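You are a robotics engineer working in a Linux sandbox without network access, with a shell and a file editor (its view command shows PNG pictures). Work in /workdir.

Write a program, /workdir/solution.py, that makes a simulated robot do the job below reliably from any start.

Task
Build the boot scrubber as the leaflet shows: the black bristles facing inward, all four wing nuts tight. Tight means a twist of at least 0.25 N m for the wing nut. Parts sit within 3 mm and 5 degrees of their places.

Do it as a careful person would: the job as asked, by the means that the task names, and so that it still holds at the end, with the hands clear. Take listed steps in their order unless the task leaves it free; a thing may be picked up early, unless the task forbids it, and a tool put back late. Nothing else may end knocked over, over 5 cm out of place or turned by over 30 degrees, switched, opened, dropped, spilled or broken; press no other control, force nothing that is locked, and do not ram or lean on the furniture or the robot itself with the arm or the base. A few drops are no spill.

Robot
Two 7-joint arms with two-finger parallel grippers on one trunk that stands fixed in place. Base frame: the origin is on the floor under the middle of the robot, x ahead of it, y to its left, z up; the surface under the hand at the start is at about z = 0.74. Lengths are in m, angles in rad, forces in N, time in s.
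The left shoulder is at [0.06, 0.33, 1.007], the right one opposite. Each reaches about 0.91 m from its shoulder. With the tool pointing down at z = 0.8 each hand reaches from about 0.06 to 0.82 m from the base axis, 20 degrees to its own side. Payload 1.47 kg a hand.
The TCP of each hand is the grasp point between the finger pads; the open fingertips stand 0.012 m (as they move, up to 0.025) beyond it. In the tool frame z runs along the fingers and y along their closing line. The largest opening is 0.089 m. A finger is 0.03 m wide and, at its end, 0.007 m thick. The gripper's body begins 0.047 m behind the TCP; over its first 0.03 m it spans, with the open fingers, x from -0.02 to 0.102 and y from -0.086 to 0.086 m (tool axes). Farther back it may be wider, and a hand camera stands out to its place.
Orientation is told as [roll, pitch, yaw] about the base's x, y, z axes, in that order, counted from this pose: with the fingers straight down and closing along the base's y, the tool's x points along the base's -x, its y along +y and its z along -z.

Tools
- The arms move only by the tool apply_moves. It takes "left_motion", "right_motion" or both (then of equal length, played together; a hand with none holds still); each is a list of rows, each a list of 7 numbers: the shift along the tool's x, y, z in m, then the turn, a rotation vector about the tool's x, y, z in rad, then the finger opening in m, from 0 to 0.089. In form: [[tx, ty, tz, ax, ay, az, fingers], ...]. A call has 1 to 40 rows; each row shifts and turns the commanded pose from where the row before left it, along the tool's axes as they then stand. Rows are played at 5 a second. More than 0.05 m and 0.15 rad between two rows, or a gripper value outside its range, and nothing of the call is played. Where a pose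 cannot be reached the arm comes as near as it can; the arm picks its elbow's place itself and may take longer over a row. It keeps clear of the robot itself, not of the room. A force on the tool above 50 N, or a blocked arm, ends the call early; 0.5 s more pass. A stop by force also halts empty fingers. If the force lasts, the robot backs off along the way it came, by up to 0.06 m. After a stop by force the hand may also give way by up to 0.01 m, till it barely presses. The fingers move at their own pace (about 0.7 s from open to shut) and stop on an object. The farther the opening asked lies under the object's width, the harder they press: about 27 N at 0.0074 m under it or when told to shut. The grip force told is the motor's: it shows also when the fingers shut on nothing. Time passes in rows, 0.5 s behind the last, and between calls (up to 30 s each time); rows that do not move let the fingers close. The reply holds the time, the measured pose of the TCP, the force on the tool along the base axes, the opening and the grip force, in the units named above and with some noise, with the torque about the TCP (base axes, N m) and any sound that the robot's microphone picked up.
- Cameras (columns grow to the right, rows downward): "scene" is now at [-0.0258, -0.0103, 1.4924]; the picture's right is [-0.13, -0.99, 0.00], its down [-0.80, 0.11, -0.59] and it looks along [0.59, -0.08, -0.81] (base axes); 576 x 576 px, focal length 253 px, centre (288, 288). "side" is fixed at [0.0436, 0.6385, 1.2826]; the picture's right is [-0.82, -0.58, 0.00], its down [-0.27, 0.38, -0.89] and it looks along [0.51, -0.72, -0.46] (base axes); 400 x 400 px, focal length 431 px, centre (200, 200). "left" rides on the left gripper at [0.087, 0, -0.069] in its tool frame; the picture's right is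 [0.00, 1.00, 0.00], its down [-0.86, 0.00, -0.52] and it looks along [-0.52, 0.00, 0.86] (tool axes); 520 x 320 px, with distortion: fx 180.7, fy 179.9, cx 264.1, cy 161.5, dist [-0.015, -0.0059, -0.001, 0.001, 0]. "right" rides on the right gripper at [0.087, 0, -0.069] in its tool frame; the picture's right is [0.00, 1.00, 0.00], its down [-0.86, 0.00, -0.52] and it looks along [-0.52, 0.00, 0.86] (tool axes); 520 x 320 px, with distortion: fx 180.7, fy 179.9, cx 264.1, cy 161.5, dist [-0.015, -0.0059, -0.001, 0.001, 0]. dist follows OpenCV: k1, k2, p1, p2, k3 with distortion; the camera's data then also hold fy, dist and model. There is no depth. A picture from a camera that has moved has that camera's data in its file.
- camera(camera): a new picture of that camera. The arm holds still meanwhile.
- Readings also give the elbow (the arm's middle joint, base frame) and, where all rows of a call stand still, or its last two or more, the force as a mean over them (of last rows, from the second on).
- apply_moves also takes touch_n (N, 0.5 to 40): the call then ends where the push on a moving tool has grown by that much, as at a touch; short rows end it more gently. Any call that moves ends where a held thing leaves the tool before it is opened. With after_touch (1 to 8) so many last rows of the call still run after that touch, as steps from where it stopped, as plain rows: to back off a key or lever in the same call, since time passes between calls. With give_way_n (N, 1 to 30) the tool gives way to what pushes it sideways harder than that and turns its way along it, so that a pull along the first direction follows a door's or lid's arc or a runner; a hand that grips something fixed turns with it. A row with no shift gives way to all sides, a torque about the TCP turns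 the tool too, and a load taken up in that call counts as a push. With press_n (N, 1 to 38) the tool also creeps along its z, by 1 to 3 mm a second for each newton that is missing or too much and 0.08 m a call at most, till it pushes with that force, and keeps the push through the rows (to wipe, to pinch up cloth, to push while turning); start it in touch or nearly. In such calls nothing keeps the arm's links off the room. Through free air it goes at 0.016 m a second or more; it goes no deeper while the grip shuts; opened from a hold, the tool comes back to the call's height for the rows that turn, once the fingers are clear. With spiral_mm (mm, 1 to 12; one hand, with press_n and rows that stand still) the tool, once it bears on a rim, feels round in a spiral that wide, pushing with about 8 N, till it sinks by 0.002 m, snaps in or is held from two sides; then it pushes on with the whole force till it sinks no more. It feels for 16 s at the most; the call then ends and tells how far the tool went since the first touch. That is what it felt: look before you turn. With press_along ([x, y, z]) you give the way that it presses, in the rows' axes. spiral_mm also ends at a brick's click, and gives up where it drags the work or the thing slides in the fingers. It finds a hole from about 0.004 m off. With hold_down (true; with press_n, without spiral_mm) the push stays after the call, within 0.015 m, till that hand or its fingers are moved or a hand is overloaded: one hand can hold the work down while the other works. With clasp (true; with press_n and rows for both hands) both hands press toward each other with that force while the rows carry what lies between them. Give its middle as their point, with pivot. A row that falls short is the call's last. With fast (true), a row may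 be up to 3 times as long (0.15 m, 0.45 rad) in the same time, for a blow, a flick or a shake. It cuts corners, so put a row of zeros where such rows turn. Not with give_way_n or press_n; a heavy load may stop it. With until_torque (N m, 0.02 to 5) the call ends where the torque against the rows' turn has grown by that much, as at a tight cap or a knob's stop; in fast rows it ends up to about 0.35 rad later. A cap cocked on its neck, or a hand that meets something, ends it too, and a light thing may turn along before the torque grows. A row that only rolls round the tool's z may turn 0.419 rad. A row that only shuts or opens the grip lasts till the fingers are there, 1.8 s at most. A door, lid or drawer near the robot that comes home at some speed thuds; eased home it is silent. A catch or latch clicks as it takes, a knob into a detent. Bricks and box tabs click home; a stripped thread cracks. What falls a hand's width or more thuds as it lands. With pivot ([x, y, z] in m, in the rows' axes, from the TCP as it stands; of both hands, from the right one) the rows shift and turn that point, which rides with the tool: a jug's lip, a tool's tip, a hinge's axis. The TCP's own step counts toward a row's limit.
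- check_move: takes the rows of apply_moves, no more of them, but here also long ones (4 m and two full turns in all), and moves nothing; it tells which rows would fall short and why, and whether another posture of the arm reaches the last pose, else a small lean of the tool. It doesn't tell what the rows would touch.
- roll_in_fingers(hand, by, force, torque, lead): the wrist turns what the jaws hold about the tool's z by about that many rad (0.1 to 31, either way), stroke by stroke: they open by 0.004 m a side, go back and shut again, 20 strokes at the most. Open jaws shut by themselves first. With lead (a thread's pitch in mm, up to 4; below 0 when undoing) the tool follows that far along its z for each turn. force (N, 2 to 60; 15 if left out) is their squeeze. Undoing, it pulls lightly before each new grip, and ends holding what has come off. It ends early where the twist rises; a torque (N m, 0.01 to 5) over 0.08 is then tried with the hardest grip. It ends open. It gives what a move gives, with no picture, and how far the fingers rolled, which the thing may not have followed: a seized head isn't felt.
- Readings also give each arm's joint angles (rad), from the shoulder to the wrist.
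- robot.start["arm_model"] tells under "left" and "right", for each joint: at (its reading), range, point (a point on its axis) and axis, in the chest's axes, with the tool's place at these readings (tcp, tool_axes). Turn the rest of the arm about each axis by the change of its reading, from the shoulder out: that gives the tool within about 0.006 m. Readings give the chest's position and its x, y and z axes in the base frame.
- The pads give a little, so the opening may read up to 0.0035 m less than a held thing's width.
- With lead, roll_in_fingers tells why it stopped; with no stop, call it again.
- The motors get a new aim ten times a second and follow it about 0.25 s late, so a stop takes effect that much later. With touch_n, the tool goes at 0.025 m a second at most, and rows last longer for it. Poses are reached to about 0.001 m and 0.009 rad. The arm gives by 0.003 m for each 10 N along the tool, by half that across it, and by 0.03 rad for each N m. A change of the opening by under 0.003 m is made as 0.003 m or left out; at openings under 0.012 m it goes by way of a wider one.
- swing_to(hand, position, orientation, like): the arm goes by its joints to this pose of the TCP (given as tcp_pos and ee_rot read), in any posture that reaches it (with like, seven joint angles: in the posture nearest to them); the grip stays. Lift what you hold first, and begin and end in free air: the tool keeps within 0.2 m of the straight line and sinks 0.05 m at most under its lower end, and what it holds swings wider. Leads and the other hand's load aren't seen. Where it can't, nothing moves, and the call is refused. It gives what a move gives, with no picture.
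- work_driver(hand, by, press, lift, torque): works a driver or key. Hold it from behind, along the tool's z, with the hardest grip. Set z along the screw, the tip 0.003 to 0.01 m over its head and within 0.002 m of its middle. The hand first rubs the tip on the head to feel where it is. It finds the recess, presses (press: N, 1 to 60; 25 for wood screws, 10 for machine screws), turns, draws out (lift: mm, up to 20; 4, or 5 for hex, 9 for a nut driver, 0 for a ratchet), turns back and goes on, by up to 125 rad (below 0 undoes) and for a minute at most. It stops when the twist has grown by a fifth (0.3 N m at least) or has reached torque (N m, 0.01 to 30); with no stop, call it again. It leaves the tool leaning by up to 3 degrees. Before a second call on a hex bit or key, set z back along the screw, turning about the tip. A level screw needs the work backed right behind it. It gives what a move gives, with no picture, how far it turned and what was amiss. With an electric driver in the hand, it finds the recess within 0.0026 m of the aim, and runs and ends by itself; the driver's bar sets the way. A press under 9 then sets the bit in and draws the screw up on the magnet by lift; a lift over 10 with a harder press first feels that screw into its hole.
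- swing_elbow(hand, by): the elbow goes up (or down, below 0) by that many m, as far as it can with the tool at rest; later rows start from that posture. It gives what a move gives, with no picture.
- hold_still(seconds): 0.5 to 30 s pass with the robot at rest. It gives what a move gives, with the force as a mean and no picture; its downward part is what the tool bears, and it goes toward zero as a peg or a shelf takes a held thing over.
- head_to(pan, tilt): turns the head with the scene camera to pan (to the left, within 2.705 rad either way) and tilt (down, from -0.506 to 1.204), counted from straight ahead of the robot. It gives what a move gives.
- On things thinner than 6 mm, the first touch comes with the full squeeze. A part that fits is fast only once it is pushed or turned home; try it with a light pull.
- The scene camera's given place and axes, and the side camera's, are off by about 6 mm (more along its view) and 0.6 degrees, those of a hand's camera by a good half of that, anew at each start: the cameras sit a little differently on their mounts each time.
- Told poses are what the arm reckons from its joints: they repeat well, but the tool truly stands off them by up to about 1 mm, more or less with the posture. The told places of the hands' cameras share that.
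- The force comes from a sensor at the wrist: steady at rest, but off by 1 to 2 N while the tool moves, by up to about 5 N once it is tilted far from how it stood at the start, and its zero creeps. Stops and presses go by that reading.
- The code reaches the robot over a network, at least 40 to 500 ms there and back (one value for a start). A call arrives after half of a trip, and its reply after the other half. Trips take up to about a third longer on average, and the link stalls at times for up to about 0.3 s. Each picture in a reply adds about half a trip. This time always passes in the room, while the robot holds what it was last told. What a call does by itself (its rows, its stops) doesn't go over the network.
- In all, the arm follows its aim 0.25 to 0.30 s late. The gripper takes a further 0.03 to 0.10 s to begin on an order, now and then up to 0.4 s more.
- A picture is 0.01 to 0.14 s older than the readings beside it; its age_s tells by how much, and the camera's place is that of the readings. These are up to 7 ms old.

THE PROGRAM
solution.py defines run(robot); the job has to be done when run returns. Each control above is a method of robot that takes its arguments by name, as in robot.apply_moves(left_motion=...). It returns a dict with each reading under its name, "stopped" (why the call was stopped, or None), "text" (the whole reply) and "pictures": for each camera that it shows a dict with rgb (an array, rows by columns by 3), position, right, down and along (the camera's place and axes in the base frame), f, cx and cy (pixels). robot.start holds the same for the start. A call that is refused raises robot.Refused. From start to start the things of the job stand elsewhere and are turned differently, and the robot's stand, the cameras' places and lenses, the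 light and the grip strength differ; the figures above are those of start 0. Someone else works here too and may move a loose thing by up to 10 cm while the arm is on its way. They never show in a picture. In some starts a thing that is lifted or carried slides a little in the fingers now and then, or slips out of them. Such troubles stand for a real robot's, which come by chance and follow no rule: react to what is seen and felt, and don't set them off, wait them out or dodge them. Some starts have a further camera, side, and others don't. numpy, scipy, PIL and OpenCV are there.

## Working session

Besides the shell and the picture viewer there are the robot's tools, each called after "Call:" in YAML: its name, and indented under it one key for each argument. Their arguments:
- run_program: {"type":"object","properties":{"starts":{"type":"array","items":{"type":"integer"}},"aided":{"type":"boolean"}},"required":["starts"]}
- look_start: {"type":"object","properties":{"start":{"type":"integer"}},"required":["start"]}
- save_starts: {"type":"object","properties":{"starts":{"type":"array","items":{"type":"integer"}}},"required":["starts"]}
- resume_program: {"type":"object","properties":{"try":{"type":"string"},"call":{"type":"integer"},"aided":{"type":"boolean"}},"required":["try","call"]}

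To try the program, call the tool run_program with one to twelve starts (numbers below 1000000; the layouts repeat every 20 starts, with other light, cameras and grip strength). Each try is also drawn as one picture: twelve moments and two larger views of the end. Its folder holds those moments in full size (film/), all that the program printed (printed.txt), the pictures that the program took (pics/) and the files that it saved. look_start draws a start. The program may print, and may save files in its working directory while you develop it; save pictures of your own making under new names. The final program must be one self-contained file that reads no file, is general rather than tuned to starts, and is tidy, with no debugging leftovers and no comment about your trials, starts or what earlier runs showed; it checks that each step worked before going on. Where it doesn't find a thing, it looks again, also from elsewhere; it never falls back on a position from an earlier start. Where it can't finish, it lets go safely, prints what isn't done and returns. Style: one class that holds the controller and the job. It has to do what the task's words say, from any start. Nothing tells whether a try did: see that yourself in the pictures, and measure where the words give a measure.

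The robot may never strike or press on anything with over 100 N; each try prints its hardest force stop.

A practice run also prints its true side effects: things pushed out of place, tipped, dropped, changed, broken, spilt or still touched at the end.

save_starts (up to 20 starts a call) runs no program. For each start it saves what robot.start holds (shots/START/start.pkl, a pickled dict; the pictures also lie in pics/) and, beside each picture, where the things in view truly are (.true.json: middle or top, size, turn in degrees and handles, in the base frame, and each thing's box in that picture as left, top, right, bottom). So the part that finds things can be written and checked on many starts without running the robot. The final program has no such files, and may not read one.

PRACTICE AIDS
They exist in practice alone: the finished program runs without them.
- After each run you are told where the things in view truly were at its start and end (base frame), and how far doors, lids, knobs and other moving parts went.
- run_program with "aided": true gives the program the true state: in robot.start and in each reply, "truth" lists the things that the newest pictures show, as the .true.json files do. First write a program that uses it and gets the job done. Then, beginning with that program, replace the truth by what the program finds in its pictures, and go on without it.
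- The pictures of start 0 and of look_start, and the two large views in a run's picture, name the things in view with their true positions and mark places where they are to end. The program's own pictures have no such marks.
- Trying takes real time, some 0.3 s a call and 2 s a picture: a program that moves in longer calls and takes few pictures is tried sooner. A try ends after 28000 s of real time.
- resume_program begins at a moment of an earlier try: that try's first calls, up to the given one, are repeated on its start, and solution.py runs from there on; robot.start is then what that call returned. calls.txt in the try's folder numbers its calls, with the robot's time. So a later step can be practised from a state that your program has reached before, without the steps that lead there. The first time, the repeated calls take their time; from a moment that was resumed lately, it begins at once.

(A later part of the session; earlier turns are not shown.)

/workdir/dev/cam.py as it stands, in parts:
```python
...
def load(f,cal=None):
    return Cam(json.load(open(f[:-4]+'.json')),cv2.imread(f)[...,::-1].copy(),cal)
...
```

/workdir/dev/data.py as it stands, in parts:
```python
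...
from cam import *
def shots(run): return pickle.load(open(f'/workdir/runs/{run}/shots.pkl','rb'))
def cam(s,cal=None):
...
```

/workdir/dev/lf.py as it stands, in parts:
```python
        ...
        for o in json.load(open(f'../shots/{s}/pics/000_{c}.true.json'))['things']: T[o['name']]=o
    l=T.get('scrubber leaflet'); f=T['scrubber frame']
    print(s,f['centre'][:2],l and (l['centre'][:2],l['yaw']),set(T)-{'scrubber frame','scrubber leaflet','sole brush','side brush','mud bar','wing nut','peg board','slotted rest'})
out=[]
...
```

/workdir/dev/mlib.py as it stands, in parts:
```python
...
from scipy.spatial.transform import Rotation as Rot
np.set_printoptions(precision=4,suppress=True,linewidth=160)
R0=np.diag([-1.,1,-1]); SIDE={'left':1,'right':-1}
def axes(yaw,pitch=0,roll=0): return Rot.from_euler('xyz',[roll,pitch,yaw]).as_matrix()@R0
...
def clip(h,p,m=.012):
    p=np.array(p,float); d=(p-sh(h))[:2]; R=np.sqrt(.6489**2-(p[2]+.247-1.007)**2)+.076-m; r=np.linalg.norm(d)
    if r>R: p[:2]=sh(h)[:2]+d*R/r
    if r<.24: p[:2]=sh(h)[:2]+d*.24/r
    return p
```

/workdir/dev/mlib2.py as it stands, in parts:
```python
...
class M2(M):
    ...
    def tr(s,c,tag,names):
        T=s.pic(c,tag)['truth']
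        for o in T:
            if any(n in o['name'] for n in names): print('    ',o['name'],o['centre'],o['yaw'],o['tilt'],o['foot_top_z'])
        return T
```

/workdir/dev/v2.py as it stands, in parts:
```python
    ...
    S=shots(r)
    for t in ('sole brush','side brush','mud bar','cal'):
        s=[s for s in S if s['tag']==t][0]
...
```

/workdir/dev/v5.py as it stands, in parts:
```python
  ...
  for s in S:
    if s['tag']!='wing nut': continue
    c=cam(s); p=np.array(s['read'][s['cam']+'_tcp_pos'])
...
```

View /workdir/view/a0.png

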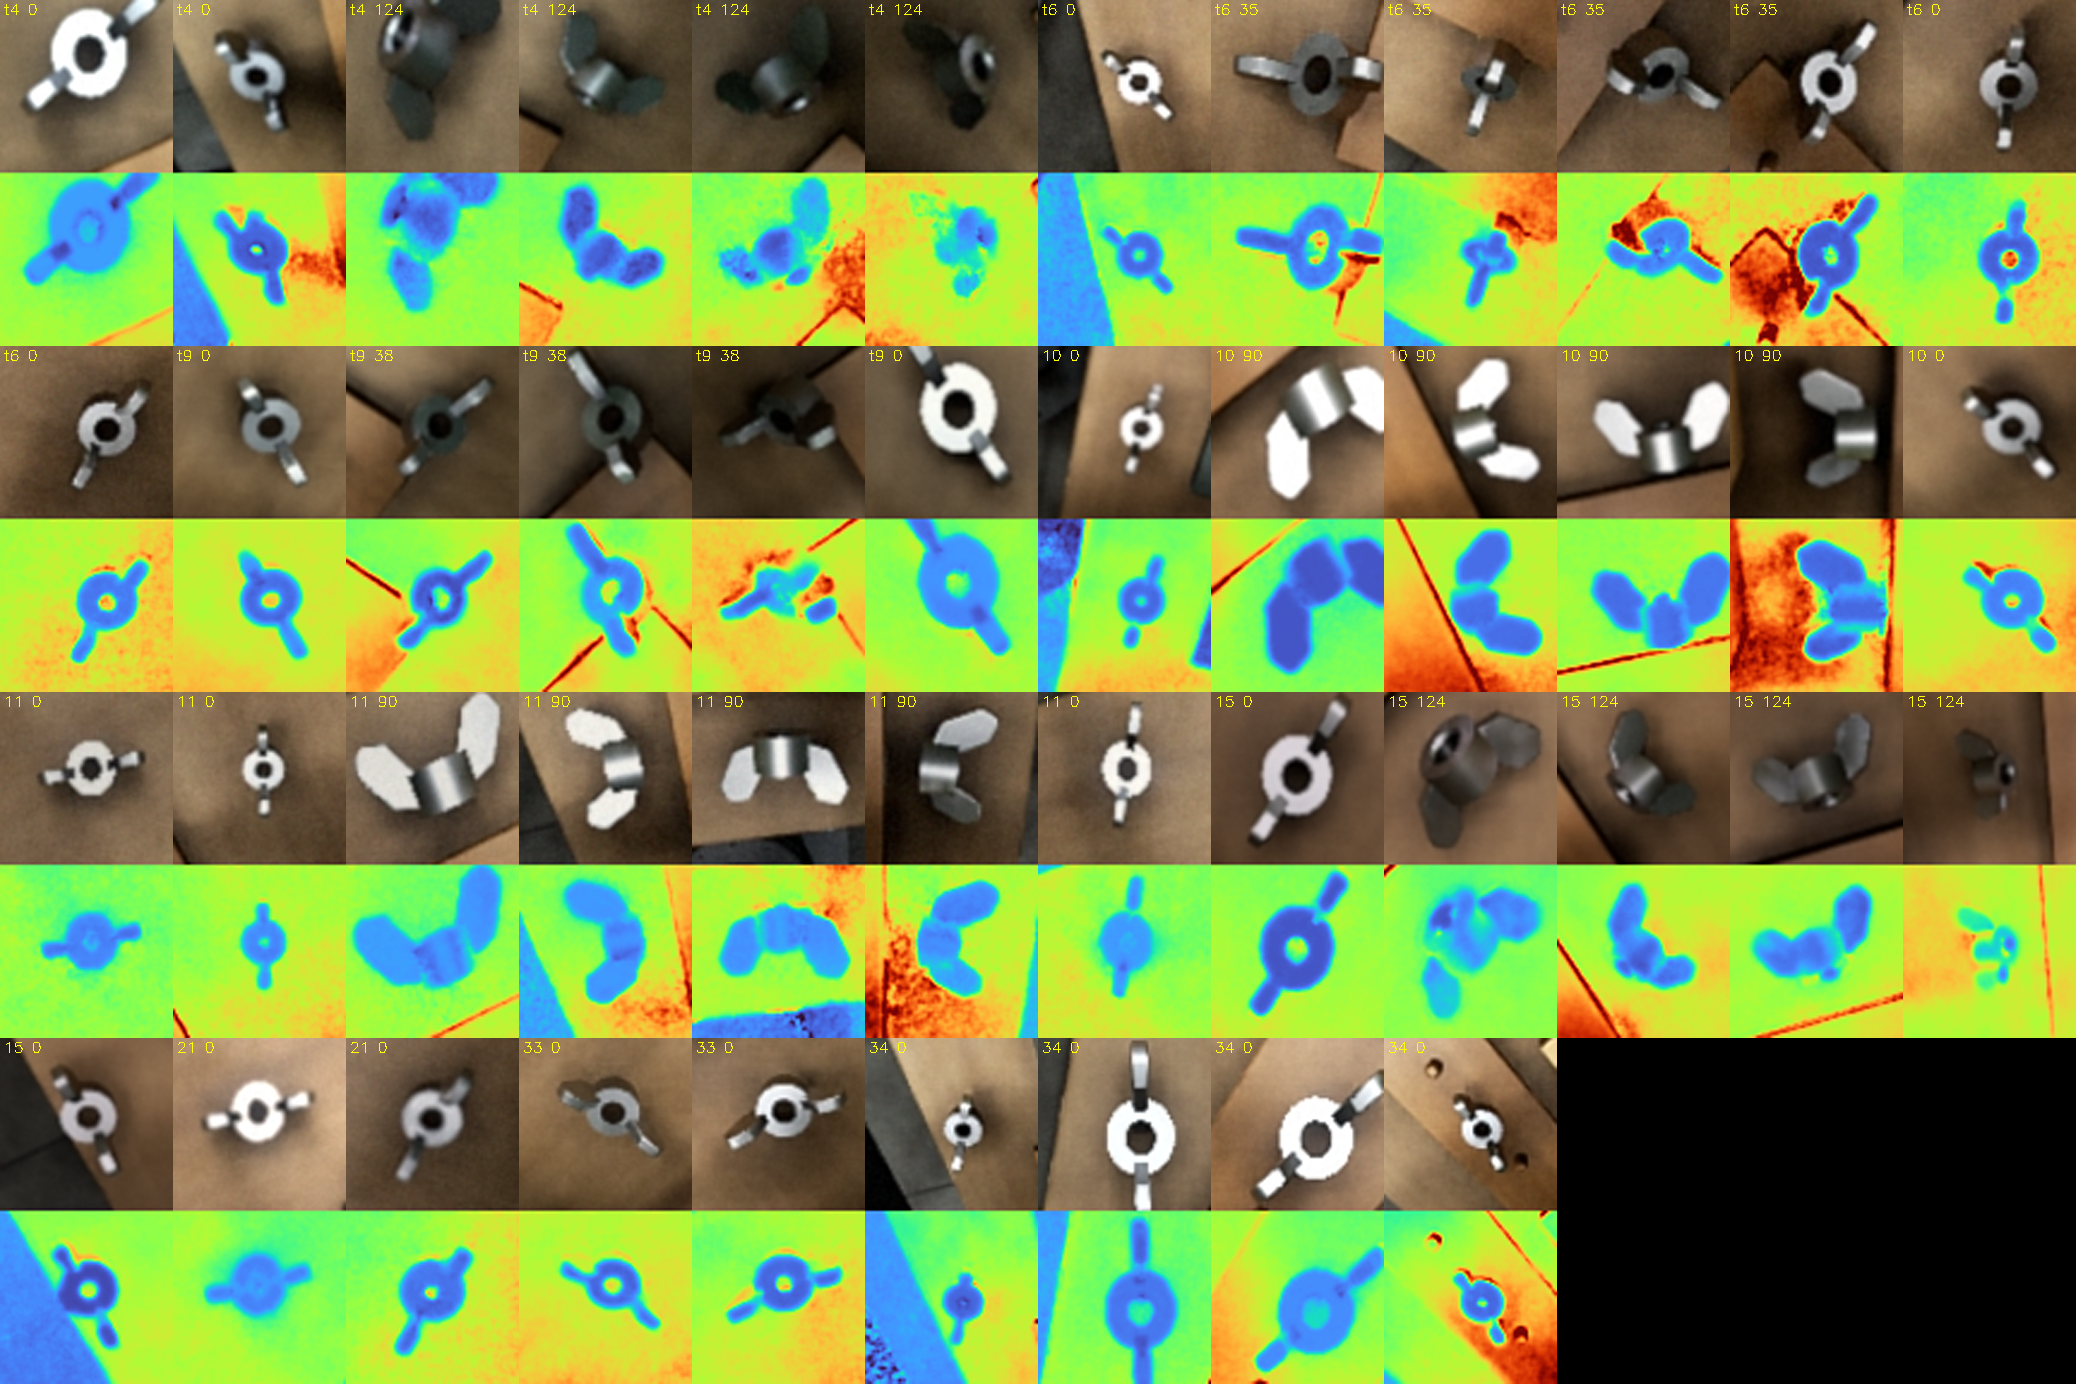

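```bash
mkdir -p /workdir/dev/src; cd /workdir/dev; cat > src/00_head.py <<'E'
"""Builds the boot scrubber: sole brushes, mud bar, side brushes, then four wing nuts."""
import itertools
from types import SimpleNamespace as Record

import cv2
import numpy as np
from scipy import ndimage
from scipy.optimize import least_squares
from scipy.spatial.transform import Rotation

TABLE = 0.74                        # height of the bench top
SIDE = {"left": 1, "right": -1}
UP = np.array([0.0, 0.0, 1.0])
HAND_DOWN = np.diag([-1.0, 1.0, -1.0])
BENCH, WOOD, FIBRE, BLACK, METAL, PLATE, ORANGE, PAPER, ROOM, UNSEEN = range(10)


# ---------------------------------------------------------------- poses

def spin(rotation_vector):
    return Rotation.from_rotvec(rotation_vector).as_matrix()


def pose(point=(0, 0, 0), axes=np.eye(3)):
    result = np.eye(4)
    result[:3, :3], result[:3, 3] = axes, point
    return result


def flat(x, y, z, yaw=0.0):
    return pose((x, y, z), spin(UP * yaw))


def shifted(place, by):
    return pose(place[:3, 3] + by, place[:3, :3])


def nudged(place, change):
    """The pose shifted by change[:3] and turned by change[3:], both in its own axes."""
    return place @ pose(change[:3], spin(change[3:6]))


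def carry(place, points):
    return points @ place[:3, :3].T + place[:3, 3]


def unit(vectors):
    return vectors / (np.linalg.norm(vectors, axis=-1, keepdims=True) + 1e-12)


def wrap(angle):
    return (angle + np.pi) % (2 * np.pi) - np.pi


def swing(start, end):
    """The smallest rotation vector that takes one direction to another."""
    normal = np.cross(start, end)
    return unit(normal) * np.arctan2(np.linalg.norm(normal), start @ end)


def gap(a, b):
    """Distance and angle between two poses."""
    cosine = (np.trace(a[:3, :3].T @ b[:3, :3]) - 1) / 2
    return np.linalg.norm(a[:3, 3] - b[:3, 3]), np.arccos(np.clip(cosine, -1, 1))


E
cat > src/10_shapes.py <<'E'
# ---------------------------------------------------------------- shapes (drawn in mm)

def prism(outline, low, high, look, order=(0, 1, 2), crisp=True):
    """A convex solid: the outline swept from low to high, its axes then put in that order."""
    n = len(outline)
    corners = np.array([(*q, z) for z in (low, high) for q in outline])[:, order] / 1000
    faces = [list(range(n)), list(range(n, 2 * n))]
    faces += [[i, (i + 1) % n, (i + 1) % n + n, i + n] for i in range(n)]
    first = corners[[face[:3] for face in faces]]
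    normals = unit(np.cross(first[:, 1] - first[:, 0], first[:, 2] - first[:, 1]))
    normals *= np.sign(((first[:, 0] - corners.mean(0)) * normals).sum(1))[:, None]
    edges = [edge for i in range(n) for edge in (
        (i, (i + 1) % n, 0, i + 2), (i + n, (i + 1) % n + n, 1, i + 2), (i, i + n, i + 2, (i - 1) % n + 2))]
    return Record(corners=corners, faces=faces, edges=edges, normals=normals,
                  offsets=(normals * first[:, 0]).sum(1), look=look, crisp=crisp)


def block(x, y, z, look, crisp=True):
    return prism([(x[0], y[0]), (x[1], y[0]), (x[1], y[1]), (x[0], y[1])], *z, look, crisp=crisp)


def rod(x, y, radius, z, look, crisp=True, sides=16):
    angles = np.arange(sides) * 2 * np.pi / sides
    return prism(np.c_[x + radius * np.cos(angles), y + radius * np.sin(angles)], *z, look, crisp=crisp)


def depth_in(solid, points):
    return (solid.offsets - points @ solid.normals.T).min(-1)


def hidden(points, eye, solids):
    """Which of the points the solids hide from the eye."""
    sight = eye - points
    start = points + unit(sight) * 0.0006
    result = np.zeros(len(points), bool)
    for solid in solids:
        rate = sight @ solid.normals.T + 1e-12
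        crossing = (solid.offsets - start @ solid.normals.T) / rate
        result |= np.where(rate < 0, crossing, 0).max(1) < np.where(rate > 0, crossing, 1).min(1)
    return result


def skin(solids, spacing):
    """Evenly spread surface points with their normals, areas and looks."""
    rows = []
    for solid in solids:
        for face, normal in zip(solid.faces, solid.normals):
            ring = solid.corners[face]
            along = unit(ring[1] - ring[0])
            basis = np.array([along, np.cross(normal, along)])
            plane = (ring - ring[0]) @ basis.T
            size = np.ptp(plane, axis=0)
            counts = np.maximum(np.round(size / spacing), 1).astype(int)
            grid = plane.min(0) + (np.indices(counts).reshape(2, -1).T + 0.5) * size / counts
            points = ring[0] + grid @ basis
            keep = depth_in(solid, points) > -1e-6
            for other in solids:
                if other is not solid:
                    keep &= depth_in(other, points + normal * 0.0002) < 0
            rows += [(*q, *normal, np.prod(size / counts), solid.look) for q in points[keep]]
    rows = np.array(rows, np.float32)
    return Record(points=rows[:, :3], normals=rows[:, 3:6], areas=rows[:, 6], looks=rows[:, 7].astype(int))


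def seams(solids, spacing):
    """Points along the crisp edges, each with its edge's direction and its two faces' normals."""
    rows = []
    for solid in (solid for solid in solids if solid.crisp):
        for a, b, one, two in solid.edges:
            start, step = solid.corners[a], solid.corners[b] - solid.corners[a]
            length = np.linalg.norm(step)
            count = max(round(length / spacing), int(length > 0.001))
            rows += [(start + step * (i + 0.5) / count, unit(step), solid.normals[one], solid.normals[two])
                     for i in range(count)]
    return np.array(rows).reshape(-1, 4, 3)


def shape(solids, spacing, seam_spacing=0.004):
    corners = np.vstack([solid.corners for solid in solids])
    return Record(solids=solids, corners=corners, middle=(corners.min(0) + corners.max(0)) / 2,
                  skin=skin(solids, spacing), seams=seams(solids, seam_spacing), sights=None)


def make_shapes():
    """The things on the bench. Each has x along its length and stands on z = 0."""
    both = (-1, 1)
    frame = [block((-125, 100), (-135, 135), (0, 12), PLATE)]
    for a, b in itertools.product(both, both):
        frame += [rod(74 * a, 31 * b, 3, (12, 28), METAL, False, 6),
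                  rod(65 * a, 104 * b, 10, (12, 52), PLATE, False, 8),
                  rod(65 * a, 104 * b, 4, (52, 108), METAL, False, 6),
                  block(sorted((-110.5 + 4 * a, -110.5 + 11 * a)), sorted((60 * b, 80 * b)), (12, 34), PLATE, False)]
    frame += [block((-114.5, -106.5), sorted((72.5 * b, 80 * b)), (12, 34), PLATE, False) for b in both]
    sole = [block((-90, 90), (-25, 25), (0, 18), WOOD), block((-57, 57), (-22, 22), (18, 42), FIBRE, False)]
    sole += [rod(74 * a, 0, 4.5, (-0.05, 18.05), BLACK) for a in both]
    side = [block((-90, 90), (-14, 14), (0, 40), WOOD), block((-45, 45), (14, 42), (3, 37), BLACK, False)]
    side += [rod(65 * a, 0, 4.5, (-0.05, 40.05), BLACK) for a in both]
    wing = np.array([(6, 10), (11, 18.5), (14, 20.5), (18, 21), (20.5, 15), (17, 8), (9, 3)])
    nut = [rod(0, 0, 9, (0, 10), METAL), rod(0, 0, 4, (-0.05, 10.05), BLACK, sides=12)]
    nut += [prism(wing * (a, 1), -2, 2, METAL, (0, 2, 1)) for a in both]
    board = [block((-115, 115), (-25, 25), (0, 8), ORANGE)]
    board += [rod(x, 0, 3, (8, 17), ORANGE, False, 6) for x in (-90, -30, 30, 90)]
    rest = [block((-50, 50), sorted((4 * a, 25 * a)), (0, 16), ORANGE) for a in both]
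    leaflet = [prism([(0, 0), (135, 265), (137, 264), (2, 0)], -210, 210, PAPER, (2, 0, 1))]
    return {"frame": shape(frame, 0.02), "sole brush": shape(sole, 0.011), "side brush": shape(side, 0.011),
            "mud bar": shape([block((-70, 70), (-3, 3), (0, 45), METAL)], 0.008),
            "wing nut": shape(nut, 0.0028, 0.002), "peg board": shape(board, 0.013),
            "rest": shape(rest, 0.011), "leaflet": shape(leaflet, 0.03, 0.01)}


SHAPES = make_shapes()


E
cat > src/20_pictures.py <<'E'
# ---------------------------------------------------------------- pictures

def make_view(name, picture, correction):
    """A picture with its camera. The told place is kept apart from the corrected one."""
    left, _, right = np.linalg.svd(np.array([picture["right"], picture["down"], picture["along"]], float).T)
    told = pose(picture["position"], left @ right)
    return Record(name=name, rgb=picture["rgb"].astype(np.float32), told=told, place=nudged(told, correction),
                  focal=np.array([picture["f"], picture.get("fy", picture["f"])]),
                  centre=np.array([picture["cx"], picture["cy"]]) - 0.5,
                  lens=[float(k) for k in picture.get("dist", np.zeros(5))], tints=None,
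                  blind=np.zeros(picture["rgb"].shape[:2], np.uint8))


def bend(lens, x, y):
    k1, k2, p1, p2, k3 = lens
    square = np.minimum(x * x + y * y, 3.5)
    gain = 1 + square * (k1 + square * (k2 + square * k3))
    return (x * gain + 2 * p1 * x * y + p2 * (square + 2 * x * x),
            y * gain + 2 * p2 * x * y + p1 * (square + 2 * y * y))


def project(view, points, place=None):
    place = view.place if place is None else place
    local = (points - place[:3, 3]) @ place[:3, :3]
    depth = np.maximum(local[..., 2], 0.005)
    return np.stack(bend(view.lens, local[..., 0] / depth, local[..., 1] / depth), -1) * view.focal + view.centre


def ground(view, pixels, height):
    """Where the rays of these pixels come to that height."""
    seen = (pixels - view.centre) / view.focal
    true = seen.copy()
    for _ in range(6):
        true += seen - np.stack(bend(view.lens, true[..., 0], true[..., 1]), -1)
    rays = np.concatenate([true, np.ones_like(true[..., :1])], -1) @ view.place[:3, :3].T
    return view.place[:3, 3] + rays * ((height - view.place[2, 3]) / np.minimum(rays[..., 2], -0.02))[..., None]


def sample(image, pixels, blend=cv2.INTER_LINEAR):
    """The image at a table of pixels, 0 outside it."""
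    return cv2.remap(image, pixels.astype(np.float32), None, blend)


def find_edges(view, model, place, reach, screens=()):
    """Pairs the model's visible edge points with the picture's edges, up to reach pixels off."""
    eye = carry(np.linalg.inv(place), view.place[:3, 3])
    points, tangents, one, two = model.seams.transpose(1, 0, 2)
    sight = unit(eye - points)
    facing = np.stack([(one * sight).sum(1), (two * sight).sum(1)])
    outline = facing[0] * facing[1] < 0
    crease = (facing.min(0) > 0.15) & ((one * two).sum(1) < 0.3) & (model is not SHAPES["frame"])
    keep = (outline | crease) & ~hidden(points, eye, model.solids)
    points, tangents = points[keep], tangents[keep]
    world = carry(place, points)
    keep = (world - view.place[:3, 3]) @ view.place[:3, 2] > 0.02
    for other in screens:
        back = np.linalg.inv(other.place)
        keep &= ~hidden(carry(back, world), carry(back, view.place[:3, 3]), SHAPES[other.kind].solids)
    pixels = project(view, world)
    along = unit(project(view, carry(place, points + tangents * 0.0005)) - pixels)
    keep &= np.all((pixels > 5) & (pixels < np.array(view.blind.shape[::-1]) - 6), 1)
    if keep.any():
        keep &= sample(view.blind, pixels[None], cv2.INTER_NEAREST)[0] == 0
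    if not keep.any():
        return None
    points, pixels, along = points[keep], pixels[keep], along[keep]
    across = along[:, ::-1] * (1, -1)
    steps = np.arange(-reach - 1.5, reach + 1.51, 0.25)
    line = pixels[:, None] + across[:, None] * steps[:, None]
    profile = np.mean([sample(view.rgb, line + along[:, None] * k, cv2.INTER_CUBIC) for k in (-0.7, 0, 0.7)], 0)
    slope = ndimage.gaussian_filter1d(profile, 2.2, axis=1, order=1) * 4
    strength = np.linalg.norm(slope, axis=2)
    peak = (strength >= np.roll(strength, 1, 1)) & (strength > np.roll(strength, -1, 1)) & (abs(steps) <= reach)
    best = (strength * peak * np.exp(-(steps / reach) ** 2)).argmax(1)
    rows = np.arange(len(best))
    before, top, after = (strength[rows, np.clip(best + k, 0, len(steps) - 1)] for k in (-1, 0, 1))
    offset = steps[best] + 0.125 * (before - after) / np.minimum(before - 2 * top + after, -1e-6)
    weight = np.clip((top / np.sqrt(profile[rows, best].mean(1).clip(0) + 20) - 0.4) / 1.2, 0, 1) * peak[rows, best]
    return Record(view=view, points=points, pixels=pixels + across * offset[:, None] * peak[rows, best, None],
                  across=across, weight=weight, rising=np.sign(slope[rows, best].sum(1)))


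def fit_edges(views, model, place, spread, reaches=(4, 2.5, 1.5), screens=(), mount=None):
    """Fits a pose to the edges in the views. spread is how far each of its six parts may be off.

    With mount = (correction, spread) the camera's place on its mount is fitted too. Gives the
    pose, the share of its edge points that the pictures bear out, and the camera's correction.
    """
    correction, mount_spread = mount or (np.zeros(6), np.zeros(6))
    spreads = np.r_[spread, mount_spread, 0.2]
    free = spreads > 0
    change = np.zeros(13)

    def spell_out(values):
        change[free] = values * spreads[free]
        return nudged(place, change)

    def misses(values):
        now = spell_out(values)
        return np.concatenate([
            ((project(e.view, carry(now, e.points), nudged(e.view.told, correction + change[6:12]) if mount else None)
              - e.pixels) * e.across).sum(1) + change[12] * e.rising for e in edges])

    def cost(values):
        miss = misses(values)
        return np.r_[weight * np.sign(miss) * np.sqrt(np.log1p((miss / softness) ** 2)), values]

    values, support = np.zeros(free.sum()), 0.0
    for reach in reaches:
        edges = [find_edges(view, model, spell_out(values), reach, screens) for view in views]
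        edges = [e for e in edges if e]
        if not edges:
            break
        weight, softness = np.concatenate([e.weight for e in edges]), reach / 3
        values = least_squares(cost, values, method="lm", diff_step=None, xtol=1e-3, ftol=1e-4, max_nfev=150).x
        support = np.mean((abs(misses(values)) < 0.8) & (weight > 0.1))
        if mount:
            for view in views:
                view.place = nudged(view.told, correction + change[6:12])
    return spell_out(values), support, correction + change[6:12]


E
cat > build.py <<'E'
import glob
s=''.join(open(f).read() for f in sorted(glob.glob('/workdir/dev/src/*.py')))
open('/workdir/dev/sol.py','w').write(s)
E
cat > tl.py <<'E'
import build, pickle, glob, sys, time
from sol import *
import sol
np.set_printoptions(precision=4,suppress=True,linewidth=170)
def shots(run): return pickle.load(open(f'/workdir/runs/{run}/shots.pkl','rb'))
def runs(pat): return sorted(r.split('/')[-2] for r in glob.glob(f'/workdir/runs/{pat}/shots.pkl'))
KIND={'scrubber frame':'frame','slotted rest':'rest','scrubber leaflet':'leaflet'}
def truth(T):
    out=[]
    for o in T:
        k=KIND.get(o['name'],o['name'])
        if k not in SHAPES: continue
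        y=np.radians(o['yaw'])+{'frame':np.pi/2,'sole brush':np.pi/2,'side brush':-np.pi/2}.get(k,0)
        P=flat(*o['centre'],y); P[:3,3]-=P[:3,:3]@SHAPES[k].middle
        if o['tilt']<3: P[2,3]=o['foot_top_z'][0]
        out.append(Record(kind=k,place=P,tilt=o['tilt'],centre=np.array(o['centre'])))
    return out
def yaw_of(P): return np.arctan2(P[1,0],P[0,0])
def draw(v,things,sc=2,col=(0,255,0),im=None):
    if im is None: im=cv2.resize(v.rgb.astype(np.uint8)[...,::-1].copy(),None,fx=sc,fy=sc,interpolation=cv2.INTER_CUBIC)
    for t in things:
        m=SHAPES[t.kind]; eye=carry(np.linalg.inv(t.place),v.place[:3,3])
        so=[Record(**{**vars(s),'crisp':True}) for s in m.solids]; S=seams(so,.002 if t.kind!='wing nut' else .0007); p,_,a,b=S.transpose(1,0,2); s=eye-p
        k=(((a*s).sum(1)*(b*s).sum(1)<0)|(((a*b).sum(1)<.3)&((a*s).sum(1)>0)))&~hidden(p,eye,m.solids)
        for u in (project(v,carry(t.place,p[k]))+.5)*sc-.5:
            x,y=np.round(u).astype(int)
            if 0<=x<im.shape[1] and 0<=y<im.shape[0]: im[y,x]=col
    return im
def tile(ims,c,name='a0'):
    H=max(i.shape[0] for i in ims); W=max(i.shape[1] for i in ims); M=np.zeros((-(-len(ims)//c)*H,c*W,3),np.uint8)
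    for k,i in enumerate(ims): M[k//c*H:k//c*H+i.shape[0],k%c*W:k%c*W+i.shape[1]]=i
    cv2.imwrite(f'/workdir/view/{name}.png',M)
def label(im,t): im=np.ascontiguousarray(im); cv2.putText(im,t,(3,14),0,.5,(0,255,255),1); return im
E
cat > t_cal.py <<'E'
from tl import *
out={}
for r in runs('00[67]*'):
    S=shots(r); T=truth(S[0]['truth']); F=[t for t in T if t.kind=='frame'][0].place; line=r
    for h in SIDE:
        V=[make_view(h,s['pic'],np.zeros(6)) for s in S if s['tag']=='cal' and s['cam']==h]
        for v in V: v.blind[188:,60:200]=1; v.blind[188:,320:470]=1; v.blind[285:]=1
        t0=time.time()
        P,sup,c=fit_edges(V,SHAPES['frame'],F,[.01,.01,0,0,0,.03],(12,8,5,3,2,1.5),[t for t in T if t.kind not in('frame','leaflet')],(np.zeros(6),[.004,.004,.006,.008,.008,.008]))
        out[r,h]=(c,P); line+=f' | {(P[:2,3]-F[:2,3])*1e3} {np.degrees(wrap(yaw_of(P)-yaw_of(F))):.2f} s{sup:.2f} {(c*1e3).round(1)}'
    print(line,round(time.time()-t0,1))
pickle.dump(out,open('cal.pkl','wb'))
E
python - <<'E'
import re
s=open('/workdir/dev/tl.py').read().replace('precision=4','precision=2'); open('/workdir/dev/tl.py','w').write(s)
E
python t_cal.py
```

```text
006_start10 | [0.11 0.52] -0.37 s0.99 [-2.6 -4.8  1.4 -1.8  8.  -4.2] | [0.6  0.64] -0.01 s0.99 [-4.9  0.8 -0.3 -8.4 -4.3 -5.6] 0.2
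006_start11 | [-0.08 -0.02] 0.15 s0.97 [-2.1  1.6  0.7 -1.6 -5.4  0.5] | [0.16 0.15] 0.23 s0.99 [-0.7  4.1 -2.  -1.9  1.5 -0.8] 0.2
006_start15 | [ 1.37 -0.04] -0.48 s1.00 [ 0.3  4.6  0.3 -3.2  8.   4.3] | [ 0.49 -0.89] -0.01 s1.00 [-0.5  2.4 -2.4 -4.4  6.9  3.2] 0.2
006_start4 | [-0.51  0.18] -0.40 s0.93 [-2.2  0.3  3.5 -6.8 -4.1  9.2] | [-0.55  1.14] 0.58 s0.98 [ 1.   3.3  4.5 -4.8 -1.5 -6.9] 0.2
006_start6 | [0.53 0.64] 0.26 s1.00 [ 0.5  2.5  0.1 -5.  -2.3  4.4] | [2.03 0.04] 0.24 s1.00 [-4.2  0.7  5.3 -1.4  0.8 -1.9] 0.2
006_start9 | [-0.84 -0.29] -0.25 s0.99 [-2.   1.3  0.9 -3.3 -3.4  9.5] | [-0.85 -0.2 ] -0.08 s0.99 [-0.8  2.2  5.8 -1.4 -1.3  5.8] 0.2
007_start20 | [-0.2  -0.18] 0.14 s0.99 [-3.7  0.1  0.2 -2.5  6.1 -0.8] | [ 0.46 -1.05] 0.02 s0.99 [-0.4 -0.  -0.6 -0.7  7.  -2.1] 0.2
007_start21 | [-0.96 -0.11] 0.23 s0.99 [ 1.8  0.8  2.6 -0.3 -2.4  3.9] | [-0.78 -0.17] 0.31 s0.97 [-0.1  0.9  7.3 -3.   5.7  0.8] 0.2
007_start22 | [-0.53 -0.53] -0.26 s0.99 [ 0.5 -1.1 -3.9 -7.8  1.2 -3. ] | [-0.01 -0.83] -0.29 s1.00 [-1.1  4.4 -1.2 -7.5 -4.2 -2.1] 0.2
007_start23 | [-0.8   1.32] 0.12 s1.00 [ -0.7  -0.8  -5.9 -10.4   3.2  -4.7] | [-0.58  0.29] 0.06 s1.00 [-4.3  4.5  1.4 -3.2 -0.5 -1.4] 0.2
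007_start25 | [-0.23  0.1 ] -0.09 s0.99 [ 3.   3.7 -0.4 -5.1  3.2  0.1] | [-0.35  0.21] 0.13 s1.00 [-3.3  0.4  2.7  2.3  5.9  1.8] 0.2
007_start27 | [ 0.72 -1.85] 0.42 s1.00 [ 1.9 -3.  -4.1 -7.5  5.2 -1.6] | [-0.67 -0.9 ] 0.11 s0.99 [-0.5  0.1 -2.4 -0.5 -1.2  4. ] 0.2
007_start28 | [0.42 0.9 ] -0.63 s0.99 [ 0.9  2.  -9.3  4.   2.5  3.6] | [1.24 0.83] 0.04 s0.99 [ 2.7  3.5  4.5 -2.8  5.3 -8.6] 0.2
007_start32 | [-0.55 -0.01] 0.57 s0.99 [ 1.  -1.3  4.2 -2.   3.5 -4.5] | [ 0.04 -0.18] 0.61 s1.00 [-4.3 -0.7 -2.9 -5.4  5.4 -3.1] 0.2
007_start33 | [-0.35 -0.95] -0.33 s1.00 [ 0.8 -0.7  1.6  1.6  1.1  8.5] | [-0.46 -0.87] 0.01 s1.00 [-1.4  5.4 -0.2 -2.3  0.1 -6.4] 0.2
007_start34 | [ 0.91 -0.47] -1.00 s0.99 [ 3.   3.6 -4.8 -8.1 -0.6  9.4] | [ 0.75 -0.31] -0.24 s1.00 [-3.  -1.4 -5.1 -2.5 -1.2 -2. ] 0.2
007_start36 | [-0.53 -0.42] 0.25 s0.99 [-0.5 -1.1  0.7 -4.5  0.9  1.8] | [-0.35  0.46] 1.03 s1.00 [-5.  -0.1  2.  -5.6 -2.3 -8.4] 0.2
007_start37 | [0.66 0.24] -0.22 s0.97 [-3.6  3.2 -3.2 -2.  -5.4  3.4] | [ 0.1  -0.48] 0.65 s0.98 [-2.4  1.8 -3.2  3.1  3.9  1.9] 0.2
```

```bash
cd /workdir/dev; sed -i "s/s\['tag'\]=='cal' and/s['tag'] in('cal','survey','sole brush') and/" t_cal.py; python t_cal.py | cut -c1-170; cat > t_ov.py <<'E'
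from tl import *
C=pickle.load(open('cal.pkl','rb')); ims=[]
r='007_start22'; S=shots(r)
for i,s in enumerate(S):
    if s['tag'] in('sole brush','side brush','mud bar') and s['cam']=='left' or i in(4,16,18):
        h=s['cam']; v=make_view(h,s['pic'],C[r,h][0]); T=truth(s['truth'])
        for t in T:
            t.place,sup,_=fit_edges([v],SHAPES[t.kind],t.place,[.002,.002,0,0,0,.02])
        ims.append(draw(v,T)[::-1,::-1])
tile(ims,2)
E
python t_ov.py
```

```text
006_start10 | [0.09 0.44] -0.55 s0.99 [-3.  -5.   4.3  1.7  8.4 -1.6] | [0.16 0.51] -0.47 s0.97 [-5.3  0.1  3.8 -4.4 -6.8  1.7] 0.3
006_start11 | [-0.07 -0.02] -0.08 s0.96 [-3.5  1.2  2.6 -0.3 -3.   5.1] | [-0.32  0.05] 0.17 s0.98 [-0.9  5.3  1.8  5.9  1.7 -0.1] 0.3
006_start15 | [ 1.27 -0.14] -0.40 s0.97 [-0.7  4.6  4.3  3.  11.6  4.5] | [ 0.24 -0.88] -0.19 s0.98 [0.7 3.1 1.3 2.7 2.1 4.9] 0.3
006_start4 | [-0.73  0.23] -0.14 s0.93 [-4.1  1.2  5.8 -0.9  2.9  6.9] | [-0.93  1.08] -0.05 s0.96 [ 1.8  4.8  7.6  3.  -8.9  3.1] 0.3
006_start6 | [0.55 0.5 ] -0.03 s0.97 [-0.9  2.7  3.9  1.1 -0.2  9.6] | [1.83 0.04] 0.10 s0.98 [-2.9  0.9  8.3  3.6 -4.  -1.3] 0.2
006_start9 | [-1.01 -0.37] -0.03 s0.98 [-2.4  1.3  4.8  3.  -0.6  7. ] | [-0.89 -0.15] 0.09 s0.98 [ 0.   1.6  8.6  1.5 -2.7  2.7] 0.2
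007_start20 | [-0.08 -0.19] -0.10 s0.95 [-5.2  0.6  2.2  1.7  8.4  4.9] | [ 0.31 -1.02] -0.22 s0.98 [ 1.7  0.4  0.9  2.5 -0.4 -0.5] 0.3
007_start21 | [-0.98 -0.3 ] 0.31 s0.99 [ 3.7  1.2  4.4  3.7 -6.6 -0.1] | [-0.88 -0.12] 0.36 s0.96 [ 1.9  0.5  8.5 -2.6 -0.2 -1.8] 0.2
007_start22 | [-0.6  -0.61] -0.27 s0.99 [-0.3 -1.3 -0.4 -3.   3.4 -1.4] | [-0.2  -0.77] -0.39 s0.99 [ 0.2  3.7  2.2 -3.8 -8.9 -1. ] 0.3
007_start23 | [-0.74  1.17] -0.14 s0.99 [-0.2 -1.  -2.5 -6.1  0.2 -1.2] | [-0.86  0.3 ] -0.25 s0.97 [-3.2  3.8  5.2  1.1 -5.5  1.5] 0.2
007_start25 | [-0.41  0.01] -0.00 s0.97 [ 3.8  3.   3.  -1.5  2.1 -2.2] | [-0.43  0.15] -0.02 s0.98 [-2.6  1.5  4.6  7.2  2.4  3.9] 0.2
007_start27 | [ 0.79 -1.79] -0.01 s0.96 [ 2.  -3.2 -1.3 -4.   1.6  5.9] | [-0.64 -0.94] 0.31 s0.98 [ 0.3  0.   0.4  3.3 -1.5 -0.4] 0.2
007_start28 | [0.21 0.79] -0.18 s0.97 [-1.9  2.  -7.8  6.7 13.1 -0.7] | [0.94 0.85] -0.26 s0.99 [ 3.7  3.5  6.4 -0.4 -0.1 -4.6] 0.3
007_start32 | [-0.52 -0.15] 0.40 s0.99 [ 1.2 -1.3  6.4  1.1  2.1 -2.5] | [-0.17 -0.24] 0.36 s0.97 [-2.8 -0.1 -2.  -3.1 -0.6 -0.7] 0.3
007_start33 | [-0.39 -1.03] -0.34 s0.99 [ 1.3 -0.8  4.9  6.5 -0.5  8. ] | [-0.7  -0.68] -0.13 s0.96 [-5.2  4.9  5.   4.5  9.3  0.8] 0.3
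007_start34 | [ 0.46 -0.42] -0.50 s0.96 [ 2.9  2.9 -0.6 -3.2  3.6  1.7] | [ 0.5  -0.34] -0.43 s0.98 [-2.  -1.8 -1.5  1.2 -5.5 -0.2] 0.3
007_start36 | [-0.64 -0.51] 0.38 s0.99 [-0.6 -1.3  3.9  0.2  2.1  0.1] | [-0.63  0.39] 0.65 s0.99 [-3.9  0.4  5.1  0.1 -8.4 -3.3] 0.3
007_start37 | [0.45 0.13] 0.24 s0.97 [-5.5  3.5 -1.3  1.6  3.2 -2.3] | [-0.37 -0.44] 0.24 s0.96 [-0.3  2.2 -0.9  7.3 -5.1  6.4] 0.3
```

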